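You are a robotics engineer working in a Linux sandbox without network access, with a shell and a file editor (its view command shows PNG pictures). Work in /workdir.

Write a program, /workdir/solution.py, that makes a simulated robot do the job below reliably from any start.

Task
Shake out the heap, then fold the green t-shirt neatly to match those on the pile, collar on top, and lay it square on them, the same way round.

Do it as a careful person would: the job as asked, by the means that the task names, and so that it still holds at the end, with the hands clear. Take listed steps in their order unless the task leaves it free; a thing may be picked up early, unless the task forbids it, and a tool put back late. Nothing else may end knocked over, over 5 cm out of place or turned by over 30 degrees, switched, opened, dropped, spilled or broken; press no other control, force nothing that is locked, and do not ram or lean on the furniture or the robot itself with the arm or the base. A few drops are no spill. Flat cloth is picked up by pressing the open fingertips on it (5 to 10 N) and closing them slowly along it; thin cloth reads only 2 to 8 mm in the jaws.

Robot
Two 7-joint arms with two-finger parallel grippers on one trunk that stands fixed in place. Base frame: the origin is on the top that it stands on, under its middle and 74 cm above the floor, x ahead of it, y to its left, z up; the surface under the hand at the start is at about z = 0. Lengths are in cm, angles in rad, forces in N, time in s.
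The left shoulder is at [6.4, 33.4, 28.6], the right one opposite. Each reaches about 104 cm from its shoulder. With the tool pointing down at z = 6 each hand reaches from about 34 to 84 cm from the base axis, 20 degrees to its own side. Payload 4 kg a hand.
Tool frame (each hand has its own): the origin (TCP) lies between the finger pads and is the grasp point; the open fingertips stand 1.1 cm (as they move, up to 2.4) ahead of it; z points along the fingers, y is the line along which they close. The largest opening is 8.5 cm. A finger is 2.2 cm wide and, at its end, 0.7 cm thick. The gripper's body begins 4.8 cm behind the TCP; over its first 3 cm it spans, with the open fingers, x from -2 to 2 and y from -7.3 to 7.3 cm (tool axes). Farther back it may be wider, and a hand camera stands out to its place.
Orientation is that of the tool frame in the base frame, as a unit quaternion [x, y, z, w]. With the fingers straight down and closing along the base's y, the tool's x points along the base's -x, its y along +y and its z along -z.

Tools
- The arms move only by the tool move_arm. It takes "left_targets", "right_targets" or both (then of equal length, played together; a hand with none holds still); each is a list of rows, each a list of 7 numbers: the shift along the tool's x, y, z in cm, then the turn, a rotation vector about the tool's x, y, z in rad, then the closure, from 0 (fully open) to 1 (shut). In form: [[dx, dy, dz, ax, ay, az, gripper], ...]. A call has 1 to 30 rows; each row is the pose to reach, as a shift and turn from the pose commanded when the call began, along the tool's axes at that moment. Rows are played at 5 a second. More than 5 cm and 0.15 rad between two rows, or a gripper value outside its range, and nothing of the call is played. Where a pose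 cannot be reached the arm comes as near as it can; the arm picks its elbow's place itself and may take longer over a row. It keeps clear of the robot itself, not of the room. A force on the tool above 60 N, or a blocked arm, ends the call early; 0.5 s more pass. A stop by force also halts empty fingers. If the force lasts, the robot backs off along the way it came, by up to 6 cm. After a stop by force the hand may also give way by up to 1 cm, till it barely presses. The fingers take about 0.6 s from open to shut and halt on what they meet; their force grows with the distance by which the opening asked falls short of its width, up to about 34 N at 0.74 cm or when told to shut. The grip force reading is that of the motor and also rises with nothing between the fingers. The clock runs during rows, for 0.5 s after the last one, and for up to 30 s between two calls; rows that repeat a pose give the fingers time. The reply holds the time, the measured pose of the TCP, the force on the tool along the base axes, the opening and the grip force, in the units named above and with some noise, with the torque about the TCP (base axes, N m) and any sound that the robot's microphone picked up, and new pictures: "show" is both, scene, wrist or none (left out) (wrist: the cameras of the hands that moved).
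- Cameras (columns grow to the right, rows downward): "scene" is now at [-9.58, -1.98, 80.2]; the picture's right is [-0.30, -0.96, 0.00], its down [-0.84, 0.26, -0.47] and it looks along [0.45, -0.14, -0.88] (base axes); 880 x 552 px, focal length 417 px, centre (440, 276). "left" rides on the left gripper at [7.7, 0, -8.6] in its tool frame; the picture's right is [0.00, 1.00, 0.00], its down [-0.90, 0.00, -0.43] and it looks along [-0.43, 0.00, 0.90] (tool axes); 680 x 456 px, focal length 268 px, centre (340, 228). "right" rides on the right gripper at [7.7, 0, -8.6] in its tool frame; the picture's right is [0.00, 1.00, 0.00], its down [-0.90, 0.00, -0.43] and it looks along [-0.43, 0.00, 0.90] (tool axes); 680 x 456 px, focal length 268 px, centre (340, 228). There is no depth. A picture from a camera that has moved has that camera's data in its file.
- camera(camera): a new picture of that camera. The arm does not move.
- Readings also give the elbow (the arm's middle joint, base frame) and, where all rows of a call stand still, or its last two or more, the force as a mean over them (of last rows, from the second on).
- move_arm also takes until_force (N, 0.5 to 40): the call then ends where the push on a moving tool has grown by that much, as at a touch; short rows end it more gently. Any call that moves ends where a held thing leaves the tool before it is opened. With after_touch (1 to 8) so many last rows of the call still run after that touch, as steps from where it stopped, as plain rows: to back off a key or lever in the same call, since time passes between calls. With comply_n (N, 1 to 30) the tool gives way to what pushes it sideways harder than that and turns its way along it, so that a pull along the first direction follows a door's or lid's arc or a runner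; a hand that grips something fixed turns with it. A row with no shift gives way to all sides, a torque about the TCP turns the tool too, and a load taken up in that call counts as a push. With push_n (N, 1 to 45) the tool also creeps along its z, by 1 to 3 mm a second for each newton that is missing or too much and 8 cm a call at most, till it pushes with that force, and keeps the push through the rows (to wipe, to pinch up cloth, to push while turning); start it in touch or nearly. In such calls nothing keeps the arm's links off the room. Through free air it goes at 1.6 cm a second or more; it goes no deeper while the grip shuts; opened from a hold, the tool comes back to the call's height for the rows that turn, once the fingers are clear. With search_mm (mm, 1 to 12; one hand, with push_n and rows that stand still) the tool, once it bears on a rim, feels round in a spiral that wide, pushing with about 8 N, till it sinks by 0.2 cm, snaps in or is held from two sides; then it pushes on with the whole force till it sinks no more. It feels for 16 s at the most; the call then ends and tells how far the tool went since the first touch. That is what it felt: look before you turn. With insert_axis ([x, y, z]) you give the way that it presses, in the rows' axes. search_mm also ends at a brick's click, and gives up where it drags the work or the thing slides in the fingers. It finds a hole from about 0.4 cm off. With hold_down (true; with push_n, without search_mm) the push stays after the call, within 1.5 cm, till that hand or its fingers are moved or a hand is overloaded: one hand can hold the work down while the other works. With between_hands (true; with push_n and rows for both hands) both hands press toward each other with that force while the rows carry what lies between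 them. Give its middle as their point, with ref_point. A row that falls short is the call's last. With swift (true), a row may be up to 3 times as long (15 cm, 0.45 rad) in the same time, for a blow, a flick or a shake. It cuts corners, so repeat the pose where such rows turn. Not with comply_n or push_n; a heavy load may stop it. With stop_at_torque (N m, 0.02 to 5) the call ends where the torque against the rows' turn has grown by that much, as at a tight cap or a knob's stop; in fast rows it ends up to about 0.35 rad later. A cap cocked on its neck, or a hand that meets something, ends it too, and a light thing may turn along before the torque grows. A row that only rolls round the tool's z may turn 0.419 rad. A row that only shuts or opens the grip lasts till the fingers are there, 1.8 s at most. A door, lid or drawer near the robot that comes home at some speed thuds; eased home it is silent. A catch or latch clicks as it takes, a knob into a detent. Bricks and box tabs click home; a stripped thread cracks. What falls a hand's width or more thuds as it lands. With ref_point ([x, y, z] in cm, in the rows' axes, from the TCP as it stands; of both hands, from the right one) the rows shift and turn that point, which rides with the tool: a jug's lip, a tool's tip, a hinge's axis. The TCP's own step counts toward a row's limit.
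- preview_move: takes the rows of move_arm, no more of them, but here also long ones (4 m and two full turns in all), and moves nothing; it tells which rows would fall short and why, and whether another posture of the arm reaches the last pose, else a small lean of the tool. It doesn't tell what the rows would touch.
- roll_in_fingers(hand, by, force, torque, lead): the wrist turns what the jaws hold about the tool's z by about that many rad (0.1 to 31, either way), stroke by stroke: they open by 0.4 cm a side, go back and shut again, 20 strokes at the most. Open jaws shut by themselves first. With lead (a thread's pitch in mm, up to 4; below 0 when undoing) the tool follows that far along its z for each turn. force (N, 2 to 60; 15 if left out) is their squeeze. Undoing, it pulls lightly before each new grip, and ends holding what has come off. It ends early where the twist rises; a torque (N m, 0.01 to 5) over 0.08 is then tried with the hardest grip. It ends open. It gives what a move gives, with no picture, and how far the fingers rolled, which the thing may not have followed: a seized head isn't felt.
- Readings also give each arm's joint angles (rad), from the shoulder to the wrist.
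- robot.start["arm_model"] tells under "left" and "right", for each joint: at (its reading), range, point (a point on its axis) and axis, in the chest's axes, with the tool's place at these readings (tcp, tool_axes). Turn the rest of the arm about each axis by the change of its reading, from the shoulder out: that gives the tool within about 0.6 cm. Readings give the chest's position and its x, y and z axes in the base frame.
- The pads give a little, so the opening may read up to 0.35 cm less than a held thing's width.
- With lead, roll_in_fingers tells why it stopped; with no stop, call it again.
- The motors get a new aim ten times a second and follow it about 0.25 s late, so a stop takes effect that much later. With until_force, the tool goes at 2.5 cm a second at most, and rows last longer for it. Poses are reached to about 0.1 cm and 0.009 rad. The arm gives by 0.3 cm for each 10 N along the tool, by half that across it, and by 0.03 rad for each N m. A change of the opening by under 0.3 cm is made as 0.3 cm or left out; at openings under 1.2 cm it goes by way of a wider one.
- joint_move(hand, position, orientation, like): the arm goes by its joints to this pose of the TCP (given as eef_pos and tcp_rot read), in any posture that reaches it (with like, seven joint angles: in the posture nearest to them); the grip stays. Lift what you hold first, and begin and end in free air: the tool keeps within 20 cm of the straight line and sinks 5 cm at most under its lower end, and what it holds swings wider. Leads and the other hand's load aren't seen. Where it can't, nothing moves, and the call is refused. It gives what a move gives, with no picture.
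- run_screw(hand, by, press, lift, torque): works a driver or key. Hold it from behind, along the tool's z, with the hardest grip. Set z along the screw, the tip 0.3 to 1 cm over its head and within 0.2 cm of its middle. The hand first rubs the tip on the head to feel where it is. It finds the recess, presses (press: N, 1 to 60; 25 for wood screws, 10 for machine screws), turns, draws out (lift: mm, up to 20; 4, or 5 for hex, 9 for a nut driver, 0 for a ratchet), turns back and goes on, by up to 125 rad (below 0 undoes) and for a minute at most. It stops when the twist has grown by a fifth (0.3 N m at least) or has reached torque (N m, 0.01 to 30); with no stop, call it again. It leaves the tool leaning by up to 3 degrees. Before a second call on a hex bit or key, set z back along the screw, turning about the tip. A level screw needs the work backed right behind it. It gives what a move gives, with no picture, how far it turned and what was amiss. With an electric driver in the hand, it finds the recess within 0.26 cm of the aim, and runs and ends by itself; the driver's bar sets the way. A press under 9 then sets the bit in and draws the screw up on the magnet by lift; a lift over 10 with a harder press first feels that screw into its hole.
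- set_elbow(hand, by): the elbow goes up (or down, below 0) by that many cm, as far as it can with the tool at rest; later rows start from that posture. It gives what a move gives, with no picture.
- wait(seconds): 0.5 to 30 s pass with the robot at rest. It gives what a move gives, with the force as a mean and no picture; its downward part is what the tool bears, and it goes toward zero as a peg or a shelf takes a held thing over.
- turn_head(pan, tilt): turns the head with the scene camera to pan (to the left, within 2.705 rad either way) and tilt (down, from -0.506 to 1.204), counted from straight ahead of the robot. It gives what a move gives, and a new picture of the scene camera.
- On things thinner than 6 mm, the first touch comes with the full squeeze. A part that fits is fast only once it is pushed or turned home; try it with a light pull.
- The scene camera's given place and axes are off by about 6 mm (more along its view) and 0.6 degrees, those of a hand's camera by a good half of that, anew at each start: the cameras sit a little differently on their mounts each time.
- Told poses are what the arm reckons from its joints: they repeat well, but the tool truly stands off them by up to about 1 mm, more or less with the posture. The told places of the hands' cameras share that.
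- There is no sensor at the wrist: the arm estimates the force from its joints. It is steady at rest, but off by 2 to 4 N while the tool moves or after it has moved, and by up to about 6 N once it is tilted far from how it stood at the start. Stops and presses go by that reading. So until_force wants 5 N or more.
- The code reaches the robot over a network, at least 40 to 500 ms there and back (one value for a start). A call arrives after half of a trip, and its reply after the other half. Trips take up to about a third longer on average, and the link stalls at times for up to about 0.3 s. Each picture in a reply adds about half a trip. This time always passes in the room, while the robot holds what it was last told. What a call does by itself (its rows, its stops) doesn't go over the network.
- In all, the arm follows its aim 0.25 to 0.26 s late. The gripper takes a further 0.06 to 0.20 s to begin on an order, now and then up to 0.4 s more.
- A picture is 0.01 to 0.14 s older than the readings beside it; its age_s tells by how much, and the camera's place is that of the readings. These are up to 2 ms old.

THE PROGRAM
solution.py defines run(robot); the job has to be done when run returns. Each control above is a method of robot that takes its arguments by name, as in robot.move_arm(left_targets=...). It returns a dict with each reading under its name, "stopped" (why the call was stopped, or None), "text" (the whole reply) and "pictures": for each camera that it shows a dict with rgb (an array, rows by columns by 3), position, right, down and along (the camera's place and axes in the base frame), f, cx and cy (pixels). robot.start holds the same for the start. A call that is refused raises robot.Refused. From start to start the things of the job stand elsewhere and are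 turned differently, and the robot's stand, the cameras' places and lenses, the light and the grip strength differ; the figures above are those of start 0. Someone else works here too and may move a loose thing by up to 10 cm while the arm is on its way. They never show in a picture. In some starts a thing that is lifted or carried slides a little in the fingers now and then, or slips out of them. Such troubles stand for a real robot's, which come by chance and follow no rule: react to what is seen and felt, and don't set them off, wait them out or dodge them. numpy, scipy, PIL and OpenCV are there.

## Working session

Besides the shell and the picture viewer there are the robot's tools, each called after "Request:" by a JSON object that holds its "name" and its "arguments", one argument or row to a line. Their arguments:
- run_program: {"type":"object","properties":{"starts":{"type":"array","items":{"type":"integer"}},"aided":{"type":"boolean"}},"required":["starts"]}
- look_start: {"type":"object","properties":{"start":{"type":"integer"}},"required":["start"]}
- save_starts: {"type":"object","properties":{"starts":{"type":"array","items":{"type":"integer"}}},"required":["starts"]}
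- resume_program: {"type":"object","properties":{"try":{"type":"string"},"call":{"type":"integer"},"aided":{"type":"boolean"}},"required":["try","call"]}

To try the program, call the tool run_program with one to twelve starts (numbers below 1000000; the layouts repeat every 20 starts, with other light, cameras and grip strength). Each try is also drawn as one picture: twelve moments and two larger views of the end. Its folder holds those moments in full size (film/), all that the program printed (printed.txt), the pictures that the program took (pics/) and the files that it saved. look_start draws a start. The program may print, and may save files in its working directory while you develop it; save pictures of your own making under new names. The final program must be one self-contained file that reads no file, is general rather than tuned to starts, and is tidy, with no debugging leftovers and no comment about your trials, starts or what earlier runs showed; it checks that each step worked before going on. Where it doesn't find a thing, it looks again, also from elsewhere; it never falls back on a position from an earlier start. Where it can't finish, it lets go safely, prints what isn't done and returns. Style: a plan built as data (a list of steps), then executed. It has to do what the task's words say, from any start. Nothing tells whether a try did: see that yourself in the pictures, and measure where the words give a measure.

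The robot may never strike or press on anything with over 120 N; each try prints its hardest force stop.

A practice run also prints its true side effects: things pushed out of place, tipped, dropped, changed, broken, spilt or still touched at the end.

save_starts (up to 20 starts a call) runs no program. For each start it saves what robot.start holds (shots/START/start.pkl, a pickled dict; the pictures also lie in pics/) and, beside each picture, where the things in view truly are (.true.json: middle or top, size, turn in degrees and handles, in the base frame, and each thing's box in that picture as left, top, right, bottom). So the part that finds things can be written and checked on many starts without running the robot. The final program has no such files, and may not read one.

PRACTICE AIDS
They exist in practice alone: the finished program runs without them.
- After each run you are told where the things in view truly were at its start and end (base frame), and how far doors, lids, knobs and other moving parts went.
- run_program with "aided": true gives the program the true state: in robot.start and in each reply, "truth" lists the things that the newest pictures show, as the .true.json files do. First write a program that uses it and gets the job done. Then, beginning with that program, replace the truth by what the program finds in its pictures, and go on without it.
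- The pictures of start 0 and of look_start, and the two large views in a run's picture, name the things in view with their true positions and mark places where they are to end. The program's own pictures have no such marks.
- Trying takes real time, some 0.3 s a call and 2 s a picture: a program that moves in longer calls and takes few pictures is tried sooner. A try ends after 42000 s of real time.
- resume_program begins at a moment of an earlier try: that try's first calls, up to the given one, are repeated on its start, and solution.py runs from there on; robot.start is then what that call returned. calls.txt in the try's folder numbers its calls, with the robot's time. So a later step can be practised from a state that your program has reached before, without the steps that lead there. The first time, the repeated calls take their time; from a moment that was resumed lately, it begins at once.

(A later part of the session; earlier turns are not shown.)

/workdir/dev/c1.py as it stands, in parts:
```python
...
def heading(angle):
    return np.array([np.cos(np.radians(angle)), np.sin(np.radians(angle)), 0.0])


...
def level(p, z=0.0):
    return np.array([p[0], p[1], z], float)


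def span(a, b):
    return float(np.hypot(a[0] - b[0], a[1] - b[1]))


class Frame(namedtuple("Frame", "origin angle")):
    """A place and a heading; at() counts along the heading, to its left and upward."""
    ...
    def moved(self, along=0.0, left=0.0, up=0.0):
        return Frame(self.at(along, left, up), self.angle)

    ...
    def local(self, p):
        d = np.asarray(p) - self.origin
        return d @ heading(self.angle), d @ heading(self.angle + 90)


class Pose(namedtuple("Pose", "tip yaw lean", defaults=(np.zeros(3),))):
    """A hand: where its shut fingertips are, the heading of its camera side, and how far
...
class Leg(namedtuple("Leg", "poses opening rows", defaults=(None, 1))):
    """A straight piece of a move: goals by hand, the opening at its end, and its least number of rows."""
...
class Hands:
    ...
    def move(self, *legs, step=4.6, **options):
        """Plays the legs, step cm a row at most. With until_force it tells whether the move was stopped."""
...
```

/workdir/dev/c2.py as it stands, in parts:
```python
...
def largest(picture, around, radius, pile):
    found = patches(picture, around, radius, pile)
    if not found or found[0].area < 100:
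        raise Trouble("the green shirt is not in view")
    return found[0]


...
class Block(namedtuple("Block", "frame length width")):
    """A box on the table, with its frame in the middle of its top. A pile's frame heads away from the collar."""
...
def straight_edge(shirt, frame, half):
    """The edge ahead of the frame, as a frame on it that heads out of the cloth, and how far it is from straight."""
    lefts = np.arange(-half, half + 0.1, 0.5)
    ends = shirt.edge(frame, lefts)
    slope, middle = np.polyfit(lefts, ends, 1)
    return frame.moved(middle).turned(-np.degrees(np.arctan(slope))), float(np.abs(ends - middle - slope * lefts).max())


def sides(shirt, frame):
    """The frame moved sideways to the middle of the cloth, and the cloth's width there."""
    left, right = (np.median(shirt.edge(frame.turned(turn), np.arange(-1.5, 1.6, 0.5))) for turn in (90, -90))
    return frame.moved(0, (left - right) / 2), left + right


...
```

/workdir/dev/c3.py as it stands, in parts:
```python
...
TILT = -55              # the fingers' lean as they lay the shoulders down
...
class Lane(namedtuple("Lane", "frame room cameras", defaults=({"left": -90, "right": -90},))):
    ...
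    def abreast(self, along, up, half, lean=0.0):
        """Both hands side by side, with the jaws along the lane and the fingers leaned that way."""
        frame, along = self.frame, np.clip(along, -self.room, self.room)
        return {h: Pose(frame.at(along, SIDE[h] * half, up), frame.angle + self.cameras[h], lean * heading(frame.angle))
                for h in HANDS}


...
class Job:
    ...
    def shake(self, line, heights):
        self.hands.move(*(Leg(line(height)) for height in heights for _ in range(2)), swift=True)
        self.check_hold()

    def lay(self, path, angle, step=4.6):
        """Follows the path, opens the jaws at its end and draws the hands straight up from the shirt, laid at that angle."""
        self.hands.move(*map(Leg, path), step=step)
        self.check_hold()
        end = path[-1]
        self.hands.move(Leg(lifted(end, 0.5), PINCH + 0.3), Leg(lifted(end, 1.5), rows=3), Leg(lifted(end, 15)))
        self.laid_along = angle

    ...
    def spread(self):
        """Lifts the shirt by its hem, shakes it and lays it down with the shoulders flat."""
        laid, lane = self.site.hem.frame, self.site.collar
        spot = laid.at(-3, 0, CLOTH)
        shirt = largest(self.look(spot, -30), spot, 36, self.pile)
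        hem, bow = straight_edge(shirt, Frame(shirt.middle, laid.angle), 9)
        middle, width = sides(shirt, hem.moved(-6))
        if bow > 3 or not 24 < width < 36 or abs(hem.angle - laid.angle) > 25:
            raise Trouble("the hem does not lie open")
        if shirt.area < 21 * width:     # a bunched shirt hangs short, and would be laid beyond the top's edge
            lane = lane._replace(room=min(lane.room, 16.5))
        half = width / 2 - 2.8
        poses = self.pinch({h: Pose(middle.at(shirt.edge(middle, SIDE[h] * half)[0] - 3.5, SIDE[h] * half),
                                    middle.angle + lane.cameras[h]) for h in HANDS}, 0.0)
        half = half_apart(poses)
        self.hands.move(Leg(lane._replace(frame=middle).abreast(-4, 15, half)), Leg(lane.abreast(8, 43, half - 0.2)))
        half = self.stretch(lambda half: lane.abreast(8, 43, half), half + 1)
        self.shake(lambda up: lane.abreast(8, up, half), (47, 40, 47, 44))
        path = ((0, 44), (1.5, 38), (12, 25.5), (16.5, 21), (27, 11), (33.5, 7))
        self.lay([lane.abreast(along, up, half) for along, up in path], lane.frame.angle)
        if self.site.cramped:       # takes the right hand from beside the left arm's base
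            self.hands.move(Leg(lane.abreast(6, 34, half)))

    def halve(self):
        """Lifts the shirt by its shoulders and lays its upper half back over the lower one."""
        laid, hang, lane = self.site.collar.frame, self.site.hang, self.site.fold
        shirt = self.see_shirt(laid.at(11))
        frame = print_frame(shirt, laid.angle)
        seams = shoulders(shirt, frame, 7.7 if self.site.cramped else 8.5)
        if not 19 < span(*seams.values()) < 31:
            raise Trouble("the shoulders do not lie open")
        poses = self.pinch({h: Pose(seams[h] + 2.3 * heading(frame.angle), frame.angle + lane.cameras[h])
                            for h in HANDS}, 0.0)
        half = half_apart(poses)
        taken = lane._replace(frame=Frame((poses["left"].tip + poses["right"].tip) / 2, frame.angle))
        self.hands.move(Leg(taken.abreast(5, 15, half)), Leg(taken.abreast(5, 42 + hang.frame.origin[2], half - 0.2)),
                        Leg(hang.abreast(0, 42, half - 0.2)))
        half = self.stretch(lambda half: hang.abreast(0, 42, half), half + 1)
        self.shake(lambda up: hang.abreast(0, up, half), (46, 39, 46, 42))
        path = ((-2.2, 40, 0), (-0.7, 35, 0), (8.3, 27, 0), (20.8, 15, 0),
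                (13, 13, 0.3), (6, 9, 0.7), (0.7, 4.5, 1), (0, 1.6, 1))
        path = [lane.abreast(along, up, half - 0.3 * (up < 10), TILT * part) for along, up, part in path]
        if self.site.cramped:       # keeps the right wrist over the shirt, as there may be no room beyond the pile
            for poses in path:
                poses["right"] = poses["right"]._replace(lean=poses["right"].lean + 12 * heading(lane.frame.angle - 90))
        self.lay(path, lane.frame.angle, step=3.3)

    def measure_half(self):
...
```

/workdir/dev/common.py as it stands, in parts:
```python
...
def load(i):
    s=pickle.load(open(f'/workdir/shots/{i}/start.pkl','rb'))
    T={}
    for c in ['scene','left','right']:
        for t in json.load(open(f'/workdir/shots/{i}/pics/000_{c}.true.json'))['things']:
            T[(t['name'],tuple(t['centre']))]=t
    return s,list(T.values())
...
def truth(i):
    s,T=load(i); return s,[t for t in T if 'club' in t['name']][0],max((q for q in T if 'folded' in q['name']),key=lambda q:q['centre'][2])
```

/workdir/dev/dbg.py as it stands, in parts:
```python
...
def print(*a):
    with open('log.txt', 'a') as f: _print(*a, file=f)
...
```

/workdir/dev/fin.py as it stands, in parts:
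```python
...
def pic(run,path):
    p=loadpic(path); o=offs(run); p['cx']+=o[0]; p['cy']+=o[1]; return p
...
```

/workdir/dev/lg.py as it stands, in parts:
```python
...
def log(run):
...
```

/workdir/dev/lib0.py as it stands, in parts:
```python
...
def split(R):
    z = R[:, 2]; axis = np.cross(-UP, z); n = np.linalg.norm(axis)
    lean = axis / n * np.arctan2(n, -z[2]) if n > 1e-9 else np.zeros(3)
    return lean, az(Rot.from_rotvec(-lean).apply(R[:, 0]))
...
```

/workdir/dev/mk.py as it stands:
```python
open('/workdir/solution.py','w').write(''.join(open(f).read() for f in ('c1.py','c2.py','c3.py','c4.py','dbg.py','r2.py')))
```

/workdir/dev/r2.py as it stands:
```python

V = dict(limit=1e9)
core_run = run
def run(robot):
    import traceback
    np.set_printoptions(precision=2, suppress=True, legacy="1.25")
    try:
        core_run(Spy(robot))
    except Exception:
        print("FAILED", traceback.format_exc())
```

View /workdir/pics/a.png

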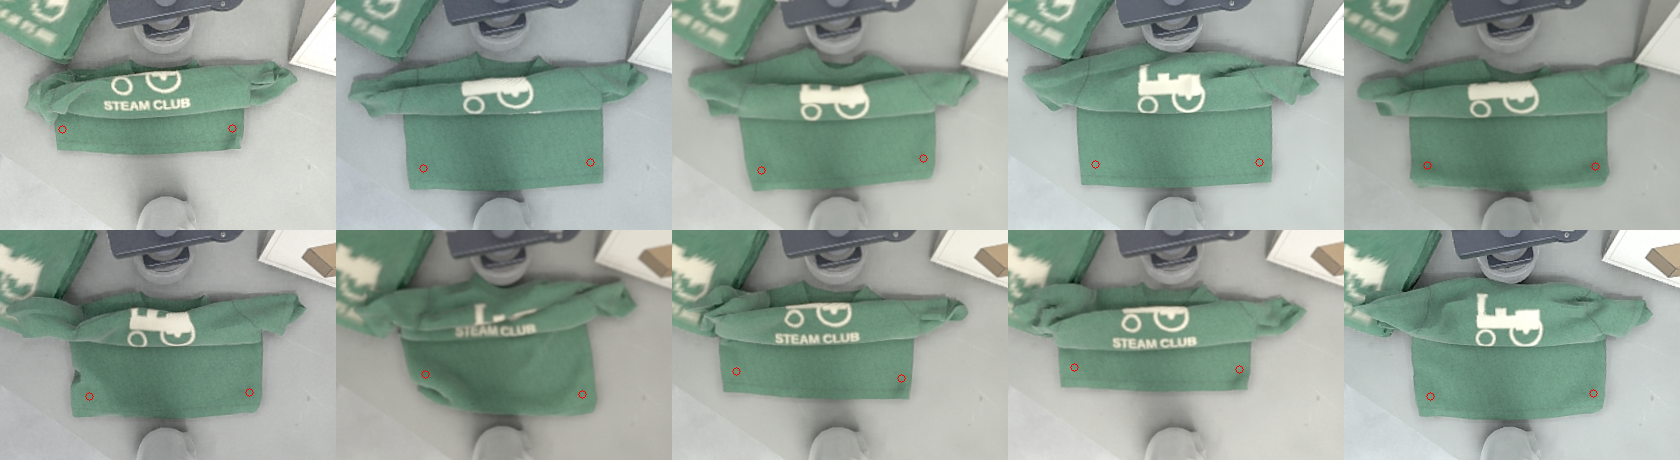

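```bash
cd /workdir/dev; cat > h19.py <<'EOF'
from fin import *
np.set_printoptions(precision=1,suppress=True,floatmode='fixed',sign=' ')
import glob,sys
def row(run):
    L=log(run)
    E=[e for e in L if e['tag']=='halve/lay' and 'l' in e and 'r' in e and 'k' in e]
    if len(E)<2: return
    e=E[-2]; q=E[-1]
    m=(e['l']['p']+e['r']['p'])/2; d=e['l']['p']-e['r']['p']; a=np.degrees(np.arctan2(d[1],d[0]))-90
    f=lambda p:np.array([(p-m)@hd(a),(p-m)@hd(a+90),p[2]])
    T=open(f'/workdir/runs/{run}/log.txt').read()
    ed=re.findall(r'\nprint Frame.*angle=(.*)\)\nedge \(Frame\(.*angle=(.*)\), (.*)\)',T)
    ln=re.findall(r'half-folded.*length (.*)',T)
    print(f"{run:13} hemR{f(q['k'][0])} hemL{f(q['k'][1])} R-L {f(q['k'][0])[0]-f(q['k'][1])[0]:+.1f} neck{f(q['neck'])}", *[f'print {float(x)-a:+.1f} edge {float(y)-a:+.1f} bow {float(z):.1f}' for x,y,z in ed[-1:]],ln[-1:])
for pat in sys.argv[1:]:
  for r in sorted(glob.glob(f'/workdir/runs/{pat}_*')):
    row(os.path.basename(r))
EOF
python3 h19.py 013 017 018
cat > sd.py <<'EOF'
from fin import *
exec(open('c1.py').read()+open('c2.py').read())
import glob
for r in sorted(glob.glob('/workdir/runs/01[2378]_*')):
    r=os.path.basename(r); s=int(r.split('start')[1]); cr=s%20 in(4,8)
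    try: p=pic(r,get(r,'^spread/look'))
    except Exception as e: continue
    L=[e for e in log(r) if e['tag']=='spread/pinch']
    if not L: continue
    spot=level((L[0]['l']['p']+L[0]['r']['p'])/2,.4); pl=truth(s%20)[2]
    pile=Block(Frame(level(pl['centre'],6.3),pl['yaw']-90),21.5,17.6)
    sh=largest(p,spot,36,pile); hem,bow=straight_edge(sh,Frame(sh.middle,79 if cr else 25),9)
    print(r,f'bow {bow:.1f}',*[f'| {hem.local(m.origin)[1]:+.1f} {w:.1f}' for m,w in (sides(sh,hem.moved(-d)) for d in (6,5,4))])
EOF
python3 sd.py
```

```text
013_start0    hemR[ -5.4 -14.2   0.4] hemL[-6.0 14.3  0.2] R-L +0.6 neck[-5.6  0.3  0.8] print +0.0 edge -1.1 bow 0.3 ['22.27']
013_start1    hemR[ -1.6 -13.4   0.2] hemL[-4.5 13.4  0.2] R-L +2.9 neck[-6.8  1.4  1.4] print -2.5 edge +0.3 bow 0.5 ['22.54']
013_start10   hemR[  0.4 -14.1   0.2] hemL[-4.2 14.8  0.1] R-L +4.5 neck[-6.0  2.0  1.0] print -5.5 edge -0.9 bow 0.2 ['23.12']
013_start14   hemR[ -3.1 -14.6   0.6] hemL[-5.6 15.3  0.2] R-L +2.5 neck[-5.9 -0.3  1.2] print +1.2 edge -0.9 bow 0.4 ['22.61']
013_start2    hemR[ -3.4 -11.9   0.1] hemL[-5.5 16.4  0.2] R-L +2.1 neck[-7.3 -0.5  0.8] print +2.3 edge -0.6 bow 0.2 ['22.19']
013_start3    hemR[ -2.7 -13.4   0.2] hemL[-5.5 13.4  0.2] R-L +2.8 neck[-6.9 -0.3  1.0] print -1.6 edge -4.2 bow 0.3 ['22.06']
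013_start4    hemR[-2.2 -8.9  0.7] hemL[-5.8 15.9  4.7] R-L +3.7 neck[-7.7 -0.2  6.7] print +0.7 edge -0.3 bow 0.4 ['21.68']
013_start5    hemR[ -1.2 -13.7   0.2] hemL[-3.6 13.4  0.7] R-L +2.4 neck[-6.6 -0.3  1.0] print -1.2 edge -2.2 bow 0.4 ['22.56']
013_start6    hemR[ -4.7 -14.5   0.5] hemL[-5.7 15.0  0.2] R-L +1.0 neck[-6.2  0.6  1.3] print -1.0 edge -2.8 bow 0.5 ['22.59']
013_start8    hemR[-3.1 -9.4  0.2] hemL[-3.8 12.4  6.4] R-L +0.7 neck[-5.8 -0.5  6.9] print +2.0 edge +0.5 bow 1.0 ['22.17']
013_start9    hemR[ -3.8 -14.4   0.2] hemL[-5.1 16.2  0.2] R-L +1.2 neck[-5.3  2.3  0.7] print -4.5 edge +0.8 bow 0.2 ['22.28']
017_start104  hemR[ -6.7 -10.2   0.2] hemL[-0.8 14.8  3.5] R-L -5.9 neck[-6.5 -0.5  7.0] print -0.9 edge -11.5 bow 2.0 ['19.84']
017_start108  hemR[ -2.7 -10.2   0.1] hemL[-8.3 12.3  4.2] R-L +5.6 neck[-6.7  0.1  7.8] print -3.8 edge -11.8 bow 1.3 ['19.88']
017_start124  hemR[-0.9 -8.2  0.2] hemL[-6.7 12.9  6.4] R-L +5.8 neck[-5.7  0.3  7.5] print +1.1 edge +4.3 bow 0.6 ['21.44']
017_start128  hemR[ -4.1 -10.2   0.2] hemL[-6.5 12.8  4.3] R-L +2.3 neck[-5.8  0.5  7.9] print -1.1 edge +0.6 bow 0.5 ['21.67']
017_start144  hemR[-1.2 -9.1  0.2] hemL[-7.5 14.5  7.2] R-L +6.2 neck[-7.3  0.4  6.9] print -0.5 edge +2.5 bow 0.5 ['21.10']
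017_start148  hemR[-2.0 -9.6  0.2] hemL[-4.9 13.0  5.0] R-L +2.8 neck[-5.8  0.4  8.3] print +0.1 edge -7.5 bow 1.3 ['20.62']
017_start164  hemR[-0.8 -8.1  0.2] hemL[-8.2 13.5  5.1] R-L +7.4 neck[-4.9  1.3  6.9] print -6.3 edge -5.8 bow 1.7 ['19.15']
017_start168  hemR[ -7.3 -11.4   0.2] hemL[-6.3 12.9  5.7] R-L -1.0 neck[-6.3  0.0  7.0] print -0.6 edge +0.6 bow 0.3 ['21.64']
017_start24   hemR[-0.2 -7.7  0.2] hemL[-4.9 10.3  6.4] R-L +4.7 neck[-7.0  1.0  7.6] print -0.5 edge +3.5 bow 0.7 ['21.25']
017_start28   hemR[-3.5 -7.9  0.2] hemL[-6.5 12.3  4.4] R-L +3.0 neck[-7.1  0.2  7.3] print -0.1 edge +1.2 bow 0.5 ['21.88']
018_start184  hemR[ -0.5 -12.7   0.4] hemL[-2.2 14.5  5.5] R-L +1.6 neck[-5.6 -0.1  7.4] print -6.8 edge +2.7 bow 1.0 ['22.57']
018_start188  hemR[  1.8 -16.9   0.2] hemL[-4.6 10.1  7.3] R-L +6.4 neck[-2.5  1.8  6.9] print -6.0 edge +3.2 bow 0.8 ['21.42']
018_start204  hemR[-1.6 -9.4  0.9] hemL[-7.3 14.5  5.4] R-L +5.6 neck[-5.3  0.1  7.8] print -0.8 edge +2.2 bow 0.4 ['21.48']
018_start208  hemR[-1.8 -4.9  1.8] hemL[  1.2  15.0   2.3] R-L -3.0 neck[-4.6 -6.5  6.2] print -14.5 edge -4.8 bow 1.8 ['18.48']
018_start224  hemR[ -3.6 -11.4   0.2] hemL[-1.5 15.0  3.7] R-L -2.2 neck[-8.6  2.8  6.4] print -4.4 edge -0.4 bow 0.7 ['24.13']
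018_start228  hemR[ -3.5 -11.0   0.6] hemL[-8.7 13.2  4.8] R-L +5.2 neck[-7.5  0.0  7.8] print -0.9 edge -0.3 bow 1.0 ['21.33']
018_start244  hemR[ -2.6 -11.3   0.2] hemL[-2.4 12.9  6.4] R-L -0.3 neck[-4.9  1.7  6.8] print -2.2 edge +0.3 bow 0.5 ['22.33']
018_start248  hemR[ -2.4 -12.5   0.3] hemL[  1.3  13.0   6.4] R-L -3.7 neck[-6.8 -0.5  6.4] print -5.1 edge +5.9 bow 1.2 ['22.84']
018_start264  hemR[-1.1 -7.4  0.2] hemL[-4.3 13.4  6.4] R-L +3.2 neck[-7.0  0.5  8.6] print +1.4 edge +1.1 bow 0.9 ['21.83']
018_start268  hemR[-1.9 -9.2  0.5] hemL[-2.6 12.7  6.4] R-L +0.7 neck[-5.8  0.6  7.0] print -3.2 edge +0.7 bow 0.6 ['22.33']
012_start0 bow 0.3 | +1.0 31.8 | +1.0 31.7 | +1.1 31.5
012_start1 bow 0.3 | +0.7 32.0 | +0.7 31.9 | +0.8 31.6
012_start10 bow 0.3 | +1.1 31.9 | +1.1 31.7 | +1.2 31.6
012_start2 bow 0.2 | +0.2 31.9 | +0.2 31.8 | +0.2 31.7
012_start3 bow 0.3 | -0.7 32.2 | -0.8 32.1 | -0.7 31.9
012_start4 bow 0.2 | +1.1 31.8 | +1.1 31.7 | +1.1 31.7
012_start5 bow 0.3 | +0.5 32.2 | +0.5 32.0 | +0.6 31.9
012_start6 bow 0.3 | +0.8 32.1 | +0.9 31.9 | +1.0 31.5
012_start7 bow 0.2 | +1.1 32.0 | +1.1 31.9 | +1.2 31.7
012_start8 bow 0.3 | +0.2 32.6 | +0.2 32.5 | +0.2 32.5
012_start9 bow 0.2 | -1.5 32.4 | -1.4 32.3 | -1.4 32.3
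013_start0 bow 0.3 | +0.3 31.4 | +0.3 31.3 | +0.3 31.3
013_start1 bow 0.6 | +0.2 31.9 | +0.3 32.0 | +0.3 32.1
013_start10 bow 0.4 | +0.4 32.0 | +0.5 31.8 | +0.6 31.5
013_start11 bow 1.6 | -3.0 36.8 | -4.1 37.4 | -4.5 37.4
013_start14 bow 0.3 | -0.4 31.9 | -0.4 31.8 | -0.4 31.8
013_start2 bow 0.2 | +0.4 31.7 | +0.2 32.0 | +0.1 32.1
013_start3 bow 0.2 | +0.9 31.9 | +0.8 31.8 | +0.9 31.7
013_start4 bow 0.5 | +0.5 32.0 | +0.7 32.0 | +0.8 31.9
013_start5 bow 0.3 | +0.6 32.0 | +0.6 32.0 | +0.6 32.1
013_start6 bow 0.3 | +0.7 32.1 | +0.7 31.9 | +0.7 31.9
013_start8 bow 0.3 | -0.0 32.6 | -0.1 32.6 | -0.0 32.5
013_start9 bow 0.3 | -1.5 32.3 | -1.5 32.3 | -1.5 32.2
017_start104 bow 0.4 | -0.9 31.9 | -0.8 31.5 | -0.7 31.3
017_start108 bow 0.3 | +0.0 32.2 | -0.0 32.2 | -0.1 32.2
017_start124 bow 0.3 | +1.4 31.8 | +1.4 31.7 | +1.5 31.4
017_start128 bow 0.3 | -0.4 32.3 | -0.4 32.2 | -0.4 32.0
017_start144 bow 0.4 | +0.4 32.3 | +0.4 32.3 | +0.4 32.2
017_start148 bow 0.3 | -0.2 32.4 | -0.2 32.3 | -0.2 32.2
017_start164 bow 0.3 | +0.7 33.0 | +0.8 32.9 | +0.8 32.8
017_start168 bow 0.2 | +0.1 32.1 | +0.1 32.0 | +0.1 32.0
017_start24 bow 0.4 | -0.9 32.1 | -0.9 32.0 | -0.9 31.9
017_start28 bow 0.3 | -0.4 32.7 | -0.4 32.6 | -0.4 32.6
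018_start184 bow 0.3 | -1.5 33.2 | -1.0 32.2 | -0.8 31.5
018_start188 bow 0.4 | -0.6 31.8 | -0.8 31.9 | -0.8 31.9
018_start204 bow 0.4 | +0.9 32.8 | +0.9 32.8 | +0.9 32.8
018_start208 bow 0.5 | -1.4 31.3 | -1.1 31.0 | -0.5 30.1
018_start224 bow 0.3 | +1.6 31.9 | +1.6 31.7 | +1.6 31.6
018_start228 bow 0.2 | -2.1 32.2 | -2.1 32.0 | -2.0 31.9
018_start244 bow 0.3 | +0.6 32.3 | +0.6 32.2 | +0.6 32.2
018_start248 bow 0.2 | -2.1 32.2 | -2.1 32.0 | -2.1 31.9
018_start264 bow 0.5 | +0.4 32.8 | +0.4 32.8 | +0.4 32.9
018_start268 bow 0.4 | -0.5 32.0 | -0.6 31.8 | -0.6 31.7
```

```bash
cd /workdir/dev; python3 - <<'EOF'
s=open('c3.py').read()
s=s.replace("middle, width = sides(shirt, hem.moved(-6))","middle, width = sides(shirt, hem.moved(-5))")
s=s.replace("""        self.hands.move(Leg(lane._replace(frame=middle).abreast(-4, 15, half)), Leg(lane.abreast(8, 43, half - 0.2)))
""","""        rise = [lane._replace(frame=middle).abreast(-5, 15, half)]
        if self.site.cramped:       # drags the rolled-up shoulders out, so that the sleeves fall behind the shirt
            rise = [lane.abreast(16, up, half) for up in (20, 43)]
        self.hands.move(*map(Leg, rise), Leg(lane.abreast(8, 43, half - 0.2)))
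""")
s=s.replace("""        self.shake(lambda up: lane.abreast(8, up, half), (47, 40, 47, 44))
""","""        self.shake(lambda up: lane.abreast(8, up, half), (47, 40, 47, 44))
        if V["dip"]:
            self.hands.move(*(Leg(lane.abreast(a, up, half)) for a, up in ((0, 44), (1.5, 38), (12, 25.5), (16.5, 21))))
            self.hands.move(*(Leg(lane.abreast(a, up, half)) for a, up in ((16.5, 43), (8, 44), (8, 44))))
""")
s=s.replace("""        if not 19 < span(*seams.values()) < 31:
""","""        if not 19 < span(*seams.values()) < 31 or abs(frame.local(sum(seams.values()) / 2)[1]) > 2.4:
""")
old=s[s.index("        path = ((-2.2, 40, 0)"):s.index("        self.lay(path, lane.frame.angle, step=3.3)")]
new='''        course = ((-2.2, 40, 0), (-0.7, 35, 0), (8.3, 27, 0), (20.8, 15, 0),
                  (13, 13, 0.3), (6, 9, 0.7), (0.7, 4.5, 1), (0, 1.6, 1))
        path = [lane.abreast(along, up, half - 0.3 * (up < 10), TILT * part) for along, up, part in course]
        if self.site.cramped:       # the right side hangs down beside the pile: that hand lags, with its wrist drawn in
            for poses, (_, _, part) in zip(path, course):
                tip, yaw, lean = poses["right"]
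                poses["right"] = Pose(tip - 3 * (1 - part) * heading(lane.frame.angle), yaw,
                                      lean + 12 * heading(lane.frame.angle - 90))
'''
s=s.replace(old,new)
open('c3.py','w').write(s)
r=open('r2.py').read()
r=r.replace("    try:\n        core_run","    V['dip'] = int(abs(robot.start['pictures']['scene']['position'][0]) * 1000 + abs(robot.start['pictures']['scene']['position'][2]) * 777) % 2\n    print('variant', V)\n    try:\n        core_run")
open('r2.py','w').write(r)
EOF
cat dry.sh; sed -n 1,200p fake.py | head -150
```

```text
python3 mk.py; python3 fake.py "$@" 2>&1 | awk '/^#/{c=$1" "$2; next} /^=====|FAILED|Error|Trouble|File|Could not|Not done|lies folded/{print} /^    !/{print c, $0}' | cut -c1-330
"""kinematics-only stand-in for dry runs"""
import sys, numpy as np
from common import *; from kin import *
def segd(a,b,c,d):
    A=a+np.linspace(0,1,12)[:,None]*(b-a); B=c+np.linspace(0,1,12)[:,None]*(d-c)
    return np.linalg.norm(A[:,None]-B[None],axis=-1).min()
def caps(A,q):
    p,R,P,_=A.fk(q); x,y,z=R.T
    return {'base':(P[0]*[1,1,0],P[1],4.7),'upper':(P[1],P[3],4.7),'fore':(P[3],P[5],4.2),'wrist':(P[5],p-8*z,4.0),'fing':(p-5*z,p+1.5*z,1.6),'link':(p-5.5*z-4.3*y,p-5.5*z+4.3*y,2),'cam':(p-9.5*z,p-9.5*z+7.7*x,2.6),'vis':(p-18*z+5*x-3*y,p-18*z+5*x+3*y,2.2)}
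MAST={'foot':(np.zeros(3),np.array([0,0,6.]),5.5),'brk':(np.array([-7,0,11.]),np.array([4,0,11.]),3),'pole':(np.array([0,0,12.]),np.array([-14,0,78.]),2.2),'head':(np.array([-14,-4,80.]),np.array([-14,4,80.]),5)}
def gaps(f):
    C={h:caps(f.A[h],f.q[h]) for h in f.A}; out=[]
    for a,(p,q,r) in C['left'].items():
        for b,(c,d,e) in C['right'].items(): out.append((segd(p,q,c,d)-r-e,f'L{a}-R{b}'))
    for h in C:
        for a,(p,q,r) in C[h].items():
            if a!='base':
                for b,(c,d,e) in MAST.items(): out.append((segd(p,q,c,d)-r-e,f'{h}{a}-{b}'))
                out.append((f.wall-max(p[0]-p[1],q[0]-q[1])/2**.5-r-1,f'{h}{a}-endwall')); out.append((min(p[0]+p[1],q[0]+q[1])/2**.5+36-r-1,f'{h}{a}-backwall'))
            if a in('wrist','link','cam','vis'):
                for b in('base','upper'): c,d,e=C[h][b]; out.append((segd(p,q,c,d)-r-e,f'{h}{a}-own{b}'))
    return min(out)
class Refused(Exception): pass
class Fake:
    Refused=Refused
    def __init__(s,i):
        s.start,T=load(i); s.start['truth']=T; s.A={h:Arm(s.start,h) for h in('left','right')}; s.q={h:s.A[h].at.copy() for h in s.A}; s.t=0; s.g={h:0 for h in s.A}; s.rel=[]; s.first=22.3; s.wall=43 if i in(4,8) else 71.5
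    def reply(s,text=''):
        r=dict(s.start); r['t']=round(s.t,1); r['text']=text or 't: 0'; r.pop('truth'); r['stopped']=None
        for h in s.A:
            p,R,P,_=s.A[h].fk(s.q[h]); r[h+'_eef_pos']=p.round(2).tolist(); r[h+'_tcp_rot']=Rot.from_matrix(R).as_quat().tolist(); r[h+'_joint angles']=s.q[h].round(2).tolist(); r[h+'_width']=max(.5,8.5*(1-s.g[h]))
        return r
    def move_arm(s,swift=False,**kw):
        txt=[]; H=[h for h in s.A if kw.get(h+'_targets')]; n=len(kw[H[0]+'_targets']); assert n<=30
        if len(H)==2 and s.g['left']>.95 and kw['left_targets'][-1][6]<.9: s.rel.append([s.A[h].fk(s.q[h])[0]+2.4*s.A[h].fk(s.q[h])[1][:,2] for h in H])
        Z={h:s.A[h].fk(s.q[h])[:2] for h in H}; L=dict(Z); worst=(9,''); short=(0,'')
        for k in range(n):
            for h in H:
                r=kw[h+'_targets'][k]; p0,R0=Z[h]; lp,lR=L[h]
                p=p0+R0@r[:3]; R=R0@Rot.from_rotvec(r[3:6]).as_matrix(); assert 0<=r[6]<=1
                assert np.linalg.norm(p-lp)<=(15 if swift else 5) and Rot.from_matrix(lR.T@R).magnitude()<=(.45 if swift else .15),(h,k)
                L[h]=p,R; s.q[h],e,ev=s.A[h].track(s.q[h],p,R); s.g[h]=r[6]
                if len(H)==1 and 'until_force' in kw and p[2]-2.4<6.2: r=s.reply(); r['stopped']='force'; return r
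                if e>.4: short=max(short,(e,f'{h} row {k}/{n} short {e:.1f} p={p.round()} q={s.q[h].round(2)}'))
            d,nm=gaps(s); worst=min(worst,(d,f'row {k}/{n} gap {d:.1f} {nm}'))
        if short[0]: txt.append('@'+short[1])
        if worst[0]<2: txt.append(worst[1])
        s.t+=n*.2+.8
        if "until_force" in kw: r=s.reply("\n".join(txt)); r["stopped"]="force"; return r
        return s.reply('\n'.join(txt))
    def joint_move(s,hand,position,orientation,like):
        s.q[hand]=np.array(like); s.t+=3; d,nm=gaps(s); p,R,_,_=s.A[hand].fk(s.q[hand]); e=np.linalg.norm(p-position)+30*(Rot.from_quat(orientation).inv()*Rot.from_matrix(R)).magnitude()
        return s.reply((f'gap {d:.1f} {nm}' if d<2 else '')+(f' @short {e:.1f}' if e>.5 else ''))
    def camera(s,camera): s.t+=.5; r=s.reply(); r['pictures']={camera:s.render(camera)}; return r
    def turn_head(s,pan,tilt): s.t+=1.5; return s.camera('scene')
    def render(s,cam):
        p=dict(s.start['pictures'][cam])
        if cam!='scene':
            t,R,_,_=s.A[cam].fk(s.q[cam]); p.update(position=t+R@[7.7,0,-8.6],right=R@[0,1,0],down=R@[-.9026,0,-.4305],along=R@[-.4305,0,.9026])
        im=np.full(p['rgb'].shape,150,np.uint8); G=(55,115,85); W=(225,220,195)
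        def poly(o,a,pts,col,z):
            P=np.array([o[0],o[1],z])+np.array(pts)[:,:1]*hd(a)+np.array(pts)[:,1:]*hd(a+90)
            if ((P-p['position'])@p['along']).min()>3: cv2.fillPoly(im,[(proj(p,P)*8).astype(np.int32)],col,cv2.LINE_AA,3)
        def sym(h): return h+[(x,-y) for x,y in h[::-1]]
        def emb(o,a,z):
            for b in ([(19,6.1),(20.5,6.1)],[(11,5),(14,5)],[(8.5,1),(18,1)]): poly(o,a,sym(b),W,z)
        def packet(o,a,z): poly(o,a,sym([(1,0),(0,5.1),(2,8.8),(21.8,8.8)]),G,z); emb(o,a,z)
        sh=[t for t in s.start['truth'] if 'club' in t['name']][0]; pl=max((q for q in s.start['truth'] if 'folded' in q['name']),key=lambda q:q['centre'][2])
        a=pl['yaw']-90
        for z in (0,2,4,6.2): packet(np.array(pl['centre'])-10.9*hd(a),a,z)
        top=[(1,0),(0,5.1),(5,15),(12,23),(17,19),(15,15)]
        if not s.rel:
            d=np.array(sh['neck'])-sh['centre']; poly(sh['centre'],np.degrees(np.arctan2(d[1],d[0]))-45,[(-11,-.6),(-9,-5),(-3,-9),(9,-5.5),(8.5,-2),(13,-1.2),(11.5,5.5),(7,8),(-5,7.5)],G,.3)
        else:
            L,R=s.rel[-1]; m=(L+R)/2; a=np.degrees(np.arctan2(*(L-R)[1::-1]))-90; n=len(s.rel)
            if m[2]>5 and n>3: packet(np.array(pl['centre'])-10.9*hd(pl['yaw']-90),pl['yaw']-90,7.4)
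            elif n==1: o=m-4.5*hd(a); poly(o,a,sym([(0,0),(0,23),(6,19),(7,15),(21 if s.wall<50 else 27,15)]),G,.3); emb(o-10*hd(a),a,.3)
            elif n==2: o=m-(18 if s.wall<50 else 35)*hd(a); poly(o,a,sym(top+[(21 if s.wall<50 else 40,15)]),G,.3); emb(o,a,.3)
            else:
                o=m-7*hd(a); z=7 if s.wall<50 else .3; packet(np.array(pl['centre'])-10.9*hd(pl['yaw']-90),pl['yaw']-90,6.2); poly(o,a,sym(top+[(s.first,15)]),G,z); emb(o,a,z)
        p['rgb']=im; return p
    def wait(s,seconds): s.t+=seconds; return s.reply()
if __name__=='__main__':
    sys.path.insert(0,'/workdir'); import solution
    import importlib
    for i in sys.argv[1:]: importlib.reload(solution); solution.print=print; print('=====',i); solution.run(Fake(int(i)))
```

```bash
cd /workdir/dev; sed -i 's/^    print(.variant., V)/    print("variant", V)/' r2.py; cat r2.py; bash dry.sh 4 8 0; python3 - <<'EOF'
import json,glob
for s in (184,188,204,208,224,228,244,248,264,268):
    p=json.load(open(f'/workdir/runs/018_start{s}/pics/000_scene.json'))['position']; print(s,p,int(abs(p[0])*1000+abs(p[2])*777)%2)
EOF
```

```text
V = dict(limit=1e9)
core_run = run
def run(robot):
    import traceback
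    np.set_printoptions(precision=2, suppress=True, legacy="1.25")
    V['dip'] = int(abs(robot.start['pictures']['scene']['position'][0]) * 1000 + abs(robot.start['pictures']['scene']['position'][2]) * 777) % 2
    print("variant", V)
    try:
        core_run(Spy(robot))
    except Exception:
        print("FAILED", traceback.format_exc())
===== 4
#54 halve/lay     ! @right row 4/27 short 3.2 p=[ 24. -28.  48.] q=[ 0.89 -0.08  0.36  1.42  0.15  2.04  1.97]
#54 halve/lay     ! row 4/27 gap 1.3 rightwrist-endwall
#63 stack     ! row 8/16 gap 1.6 Lwrist-Rcam
#64 stack     ! row 8/9 gap 1.9 Lwrist-Rcam
#65 stack/lay     ! row 0/12 gap 2.0 Lwrist-Rcam
#66 stack/lay     ! row 6/7 gap 1.7 Lwrist-Rcam
#67 inspect     ! row 0/3 gap 1.7 Lwrist-Rcam
The shirt lies folded on the pile.
===== 8
The shirt lies folded on the pile.
===== 0
The shirt lies folded on the pile.
184 [-11.45, 3.61, 79.46] 0
188 [-14.78, 5.68, 79.46] 0
204 [-14.61, 5.64, 79.45] 0
208 [-14.16, 5.51, 79.45] 0
224 [-14.04, 5.47, 79.45] 0
228 [-11.7, 3.24, 79.16] 1
244 [-10.99, 1.96, 79.17] 1
248 [-10.63, 3.19, 79.79] 0
264 [-14.67, 5.64, 79.45] 0
268 [-10.95, 2.87, 79.46] 0
```

```bash
cd /workdir/dev; python3 - <<'EOF'
s=open('c3.py').read()
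old=s[s.index("        course = ((-2.2, 40, 0)"):s.index("        self.lay(path, lane.frame.angle, step=3.3)")]
new='''        path = ((-2.2, 40, 0), (-0.7, 35, 0), (8.3, 27, 0), (20.8, 15, 0),
                (13, 13, 0.3), (6, 9, 0.7), (0.7, 4.5, 1), (0, 1.6, 1))
        path = [lane.abreast(along, up, half - 0.3 * (up < 10), TILT * part) for along, up, part in path]
        if self.site.cramped:       # the right side hangs down beside the pile: that hand lags, with its wrist drawn in
            for poses, lag in zip(path, (0, 0, 3, 3, 2, 1, 0, 0)):
                tip, yaw, lean = poses["right"]
                poses["right"] = Pose(tip - lag * heading(lane.frame.angle), yaw, lean + 12 * heading(lane.frame.angle - 90))
'''
s=s.replace(old,new)
open('c3.py','w').write(s)
r=open('r2.py').read()
import re
r=re.sub(r"V\['dip'\] = .*","V['dip'] = int(robot.start['pictures']['scene']['rgb'].astype(int).sum() % 2)",r)
open('r2.py','w').write(r)
EOF
bash dry.sh 4 8 0; python3 fake.py 4 8 | grep variant; python3 mk.py
```

```text
===== 4
#42 spread     ! row 2/8 gap 1.8 Lupper-Rlink
#44 spread/lay     ! row 6/7 gap 2.0 Lupper-Rfore
#65 stack     ! row 8/16 gap 1.6 Lwrist-Rcam
#66 stack     ! row 8/9 gap 1.9 Lwrist-Rcam
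#67 stack/lay     ! row 0/12 gap 2.0 Lwrist-Rcam
#68 stack/lay     ! row 6/7 gap 1.7 Lwrist-Rcam
#69 inspect     ! row 0/3 gap 1.7 Lwrist-Rcam
The shirt lies folded on the pile.
===== 8
The shirt lies folded on the pile.
===== 0
The shirt lies folded on the pile.
variant {'limit': 1000000000.0, 'dip': 1}
variant {'limit': 1000000000.0, 'dip': 0}
```

Request:
{"name": "run_program", "arguments": {
  "starts": [284,288,304,308,324,328,344,348,364,368,384,388],
  "aided": true
}}

```text
start 284: the program ran to its end; ended at 238 s after 72 calls; force stops 0; side effects: none; picture: runs/019_start284/film.png
truly, at the start (base frame, cm): green club t-shirt middle [0.6, 15.9, 3.4], its own corners (two of the hem, then the upper outer ends) [[7.7, 19.5, 0.1], [1.5, 15.9, 0.1], [-7.5, 23.3, 0.1], [8.4, 10.8, 0.1]], the middle of its top edge [-8.4, 14.9, 0.8], 20% lying open; folded green t-shirt middle [16.3, -9.3, 5.2], turned 140.0 degrees; folded green t-shirt middle [15.7, -10.5, 3.1], turned 142.0 degrees; folded green t-shirt middle [16.3, -10.3, 1.0], turned 139.0 degrees
truly, at the end (base frame, cm): green club t-shirt middle [16.1, -9.4, 7.5], its own corners (two of the hem, then the upper outer ends) [[10.4, -17.2, 6.4], [10.4, -13.5, 6.4], [16.4, -11.2, 7.1], [10.7, -8.1, 6.3]], the middle of its top edge [9.7, -17.9, 7.2], 27% lying open; folded green t-shirt middle [16.3, -9.3, 5.2], turned 141.0 degrees; folded green t-shirt middle [15.7, -10.5, 3.1], turned 142.0 degrees; folded green t-shirt middle [16.3, -10.3, 1.0], turned 139.0 degrees

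start 288: the program ran to its end; ended at 249 s after 72 calls; force stops 0; side effects: none; picture: runs/019_start288/film.png
truly, at the start (base frame, cm): green club t-shirt middle [-0.8, 15.7, 3.4], its own corners (two of the hem, then the upper outer ends) [[5.2, 21.0, 0.1], [0.1, 15.9, 0.1], [-10.4, 20.9, 0.1], [8.1, 12.7, 0.1]], the middle of its top edge [-9.3, 12.5, 0.8], 20% lying open; folded green t-shirt middle [22.3, -3.0, 5.2], turned 146.0 degrees; folded green t-shirt middle [21.8, -4.2, 3.1], turned 147.0 degrees; folded green t-shirt middle [22.6, -4.1, 1.0], turned 144.0 degrees
truly, at the end (base frame, cm): green club t-shirt middle [24.2, -0.6, 7.8], its own corners (two of the hem, then the upper outer ends) [[20.8, -0.3, 6.9], [29.1, -1.3, 7.3], [12.2, -5.1, 6.6], [20.4, -1.5, 7.0]], the middle of its top edge [17.0, -11.0, 6.4], 30% lying open; folded green t-shirt middle [22.3, -3.1, 5.2], turned 145.0 degrees; folded green t-shirt middle [21.8, -4.2, 3.1], turned 147.0 degrees; folded green t-shirt middle [22.6, -4.1, 1.0], turned 144.0 degrees

start 304: the program ran to its end; ended at 238 s after 70 calls; force stops 0; side effects: none; picture: runs/019_start304/film.png
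truly, at the start (base frame, cm): green club t-shirt middle [0.6, 15.9, 3.4], its own corners (two of the hem, then the upper outer ends) [[7.7, 19.5, 0.1], [1.5, 15.9, 0.1], [-7.5, 23.3, 0.1], [8.4, 10.8, 0.1]], the middle of its top edge [-8.4, 14.9, 0.8], 20% lying open; folded green t-shirt middle [16.3, -9.3, 5.2], turned 140.0 degrees; folded green t-shirt middle [15.7, -10.5, 3.1], turned 142.0 degrees; folded green t-shirt middle [16.3, -10.3, 1.0], turned 139.0 degrees
truly, at the end (base frame, cm): green club t-shirt middle [16.5, -8.3, 7.7], its own corners (two of the hem, then the upper outer ends) [[9.6, -14.5, 6.4], [8.7, -6.7, 6.9], [17.3, -9.6, 7.9], [11.3, -7.2, 6.3]], the middle of its top edge [10.4, -16.7, 7.2], 26% lying open; folded green t-shirt middle [16.1, -9.2, 5.2], turned 142.0 degrees; folded green t-shirt middle [15.7, -10.5, 3.1], turned 142.0 degrees; folded green t-shirt middle [16.3, -10.3, 1.0], turned 139.0 degrees

start 308: the program ran to its end; ended at 227 s after 70 calls; force stops 0; side effects: none; picture: runs/019_start308/film.png
truly, at the start (base frame, cm): green club t-shirt middle [-0.8, 15.7, 3.4], its own corners (two of the hem, then the upper outer ends) [[5.2, 21.0, 0.1], [0.1, 15.9, 0.1], [-10.4, 20.9, 0.1], [8.1, 12.7, 0.1]], the middle of its top edge [-9.3, 12.5, 0.8], 20% lying open; folded green t-shirt middle [22.3, -3.0, 5.2], turned 146.0 degrees; folded green t-shirt middle [21.8, -4.2, 3.1], turned 147.0 degrees; folded green t-shirt middle [22.6, -4.1, 1.0], turned 144.0 degrees
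truly, at the end (base frame, cm): green club t-shirt middle [23.9, -1.5, 7.8], its own corners (two of the hem, then the upper outer ends) [[20.5, -6.9, 6.4], [21.1, -6.6, 7.3], [24.3, -4.8, 8.0], [24.0, -1.8, 6.9]], the middle of its top edge [16.9, -10.4, 6.6], 29% lying open; folded green t-shirt middle [22.3, -3.0, 5.2], turned 145.0 degrees; folded green t-shirt middle [21.8, -4.2, 3.1], turned 147.0 degrees; folded green t-shirt middle [22.6, -4.1, 1.0], turned 144.0 degrees

start 324: the program ran to its end; ended at 259 s after 72 calls; force stops 0; side effects: none; picture: runs/019_start324/film.png
truly, at the start (base frame, cm): green club t-shirt middle [0.6, 15.9, 3.4], its own corners (two of the hem, then the upper outer ends) [[7.7, 19.5, 0.1], [1.5, 15.9, 0.1], [-7.5, 23.3, 0.1], [8.4, 10.8, 0.1]], the middle of its top edge [-8.4, 14.9, 0.8], 20% lying open; folded green t-shirt middle [16.3, -9.3, 5.2], turned 141.0 degrees; folded green t-shirt middle [15.7, -10.5, 3.1], turned 142.0 degrees; folded green t-shirt middle [16.3, -10.3, 1.0], turned 139.0 degrees
truly, at the end (base frame, cm): green club t-shirt middle [16.2, -8.9, 7.5], its own corners (two of the hem, then the upper outer ends) [[10.7, -16.1, 6.4], [8.0, -7.2, 6.7], [16.3, -11.1, 7.1], [10.4, -8.6, 6.3]], the middle of its top edge [9.3, -17.4, 6.6], 27% lying open; folded green t-shirt middle [16.3, -9.3, 5.2], turned 140.0 degrees; folded green t-shirt middle [15.7, -10.5, 3.1], turned 142.0 degrees; folded green t-shirt middle [16.3, -10.3, 1.0], turned 139.0 degrees

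start 328: the program ran to its end; ended at 281 s after 81 calls; force stops 0; side effects: none; picture: runs/019_start328/film.png
truly, at the start (base frame, cm): green club t-shirt middle [-0.8, 15.7, 3.4], its own corners (two of the hem, then the upper outer ends) [[5.2, 21.0, 0.1], [0.1, 15.9, 0.1], [-10.4, 20.9, 0.1], [8.1, 12.7, 0.1]], the middle of its top edge [-9.3, 12.5, 0.8], 20% lying open; folded green t-shirt middle [22.3, -3.0, 5.2], turned 146.0 degrees; folded green t-shirt middle [21.8, -4.2, 3.1], turned 147.0 degrees; folded green t-shirt middle [22.6, -4.1, 1.0], turned 144.0 degrees
truly, at the end (base frame, cm): green club t-shirt middle [24.7, -0.3, 7.4], its own corners (two of the hem, then the upper outer ends) [[20.8, 4.3, 6.4], [27.8, -0.2, 7.4], [21.7, -4.5, 7.4], [18.2, -1.2, 6.3]], the middle of its top edge [16.7, -11.3, 6.4], 31% lying open; folded green t-shirt middle [22.3, -3.0, 5.2], turned 146.0 degrees; folded green t-shirt middle [21.9, -4.2, 3.1], turned 147.0 degrees; folded green t-shirt middle [22.6, -4.1, 1.0], turned 144.0 degrees

start 344: the program ran to its end; ended at 241 s after 72 calls; force stops 0; side effects: none; picture: runs/019_start344/film.png
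truly, at the start (base frame, cm): green club t-shirt middle [0.6, 15.9, 3.4], its own corners (two of the hem, then the upper outer ends) [[7.7, 19.5, 0.1], [1.5, 15.9, 0.1], [-7.5, 23.3, 0.1], [8.4, 10.8, 0.1]], the middle of its top edge [-8.4, 14.9, 0.8], 20% lying open; folded green t-shirt middle [16.3, -9.3, 5.2], turned 140.0 degrees; folded green t-shirt middle [15.7, -10.5, 3.1], turned 142.0 degrees; folded green t-shirt middle [16.3, -10.3, 1.0], turned 139.0 degrees
truly, at the end (base frame, cm): green club t-shirt middle [17.2, -8.4, 7.9], its own corners (two of the hem, then the upper outer ends) [[12.9, -13.6, 6.4], [14.3, -13.6, 7.1], [5.4, -8.6, 6.8], [17.7, -8.1, 6.3]], the middle of its top edge [10.9, -16.0, 6.8], 29% lying open; folded green t-shirt middle [16.2, -9.3, 5.2], turned 141.0 degrees; folded green t-shirt middle [15.7, -10.5, 3.1], turned 142.0 degrees; folded green t-shirt middle [16.3, -10.3, 1.0], turned 139.0 degrees

start 348: the program ran to its end; ended at 237 s after 72 calls; force stops 0; side effects: none; picture: runs/019_start348/film.png
truly, at the start (base frame, cm): green club t-shirt middle [-0.8, 15.7, 3.4], its own corners (two of the hem, then the upper outer ends) [[5.2, 21.0, 0.1], [0.1, 15.9, 0.1], [-10.4, 20.9, 0.1], [8.1, 12.7, 0.1]], the middle of its top edge [-9.3, 12.5, 0.8], 20% lying open; folded green t-shirt middle [22.3, -3.0, 5.2], turned 146.0 degrees; folded green t-shirt middle [21.8, -4.2, 3.1], turned 147.0 degrees; folded green t-shirt middle [22.6, -4.1, 1.0], turned 144.0 degrees
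truly, at the end (base frame, cm): green club t-shirt middle [22.5, -3.5, 7.5], its own corners (two of the hem, then the upper outer ends) [[16.5, -11.6, 6.4], [16.5, -6.5, 6.4], [22.5, -4.0, 8.0], [16.9, -2.9, 6.3]], the middle of its top edge [16.5, -12.1, 7.2], 28% lying open; folded green t-shirt middle [22.3, -3.0, 5.2], turned 146.0 degrees; folded green t-shirt middle [21.8, -4.2, 3.1], turned 147.0 degrees; folded green t-shirt middle [22.6, -4.1, 1.0], turned 144.0 degrees

start 364: the program ran to its end; ended at 237 s after 70 calls; force stops 0; side effects: none; picture: runs/019_start364/film.png
truly, at the start (base frame, cm): green club t-shirt middle [0.6, 15.9, 3.4], its own corners (two of the hem, then the upper outer ends) [[7.7, 19.5, 0.1], [1.5, 15.9, 0.1], [-7.5, 23.3, 0.1], [8.4, 10.8, 0.1]], the middle of its top edge [-8.4, 14.9, 0.8], 20% lying open; folded green t-shirt middle [16.3, -9.3, 5.2], turned 140.0 degrees; folded green t-shirt middle [15.7, -10.5, 3.1], turned 142.0 degrees; folded green t-shirt middle [16.3, -10.3, 1.0], turned 139.0 degrees
truly, at the end (base frame, cm): green club t-shirt middle [18.7, -7.2, 7.7], its own corners (two of the hem, then the upper outer ends) [[14.6, -9.1, 7.1], [24.2, -6.8, 7.3], [8.7, -8.1, 6.6], [14.7, -4.9, 6.5]], the middle of its top edge [10.5, -17.0, 6.4], 30% lying open; folded green t-shirt middle [16.6, -9.8, 5.2], turned 139.0 degrees; folded green t-shirt middle [15.8, -10.7, 3.1], turned 140.0 degrees; folded green t-shirt middle [16.3, -10.2, 1.0], turned 139.0 degrees

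start 368: the program ran to its end; ended at 245 s after 72 calls; force stops 0; side effects: none; picture: runs/019_start368/film.png
truly, at the start (base frame, cm): green club t-shirt middle [-0.8, 15.7, 3.4], its own corners (two of the hem, then the upper outer ends) [[5.2, 21.0, 0.1], [0.1, 15.9, 0.1], [-10.4, 20.9, 0.1], [8.1, 12.7, 0.1]], the middle of its top edge [-9.3, 12.5, 0.8], 20% lying open; folded green t-shirt middle [22.3, -3.0, 5.2], turned 146.0 degrees; folded green t-shirt middle [21.8, -4.2, 3.1], turned 147.0 degrees; folded green t-shirt middle [22.6, -4.1, 1.0], turned 144.0 degrees
truly, at the end (base frame, cm): green club t-shirt middle [24.8, -0.6, 7.8], its own corners (two of the hem, then the upper outer ends) [[21.1, -1.9, 7.0], [28.5, 1.8, 7.5], [21.8, -3.9, 9.1], [17.6, -3.1, 6.3]], the middle of its top edge [14.7, -11.1, 6.4], 30% lying open; folded green t-shirt middle [22.3, -3.0, 5.2], turned 146.0 degrees; folded green t-shirt middle [21.8, -4.2, 3.1], turned 147.0 degrees; folded green t-shirt middle [22.6, -4.1, 1.0], turned 144.0 degrees

start 384: the program ran to its end; ended at 241 s after 72 calls; force stops 0; side effects: none; picture: runs/019_start384/film.png
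truly, at the start (base frame, cm): green club t-shirt middle [0.6, 15.9, 3.4], its own corners (two of the hem, then the upper outer ends) [[7.7, 19.5, 0.1], [1.5, 15.9, 0.1], [-7.5, 23.3, 0.1], [8.4, 10.8, 0.1]], the middle of its top edge [-8.4, 14.9, 0.8], 20% lying open; folded green t-shirt middle [16.3, -9.3, 5.2], turned 141.0 degrees; folded green t-shirt middle [15.7, -10.5, 3.1], turned 142.0 degrees; folded green t-shirt middle [16.3, -10.3, 1.0], turned 139.0 degrees
truly, at the end (base frame, cm): green club t-shirt middle [16.5, -8.9, 7.7], its own corners (two of the hem, then the upper outer ends) [[12.2, -15.4, 6.4], [9.7, -10.8, 7.3], [17.5, -11.6, 7.7], [12.5, -8.0, 6.3]], the middle of its top edge [10.3, -17.0, 6.6], 26% lying open; folded green t-shirt middle [16.3, -9.3, 5.2], turned 141.0 degrees; folded green t-shirt middle [15.7, -10.5, 3.1], turned 142.0 degrees; folded green t-shirt middle [16.3, -10.3, 1.0], turned 139.0 degrees

start 388: the program ran to its end; ended at 225 s after 70 calls; force stops 0; side effects: none; picture: runs/019_start388/film.png
truly, at the start (base frame, cm): green club t-shirt middle [-0.8, 15.7, 3.4], its own corners (two of the hem, then the upper outer ends) [[5.2, 21.0, 0.1], [0.1, 15.9, 0.1], [-10.4, 20.9, 0.1], [8.1, 12.7, 0.1]], the middle of its top edge [-9.3, 12.5, 0.8], 20% lying open; folded green t-shirt middle [22.3, -3.0, 5.2], turned 146.0 degrees; folded green t-shirt middle [21.8, -4.2, 3.1], turned 147.0 degrees; folded green t-shirt middle [22.6, -4.1, 1.0], turned 144.0 degrees
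truly, at the end (base frame, cm): green club t-shirt middle [22.4, -2.5, 7.4], its own corners (two of the hem, then the upper outer ends) [[18.1, -8.2, 6.4], [12.1, -9.4, 6.4], [18.1, -5.2, 7.6], [20.3, 2.1, 6.3]], the middle of its top edge [18.9, -12.5, 7.0], 28% lying open; folded green t-shirt middle [22.3, -3.0, 5.2], turned 146.0 degrees; folded green t-shirt middle [21.8, -4.2, 3.1], turned 147.0 degrees; folded green t-shirt middle [22.6, -4.1, 1.0], turned 144.0 degrees
```

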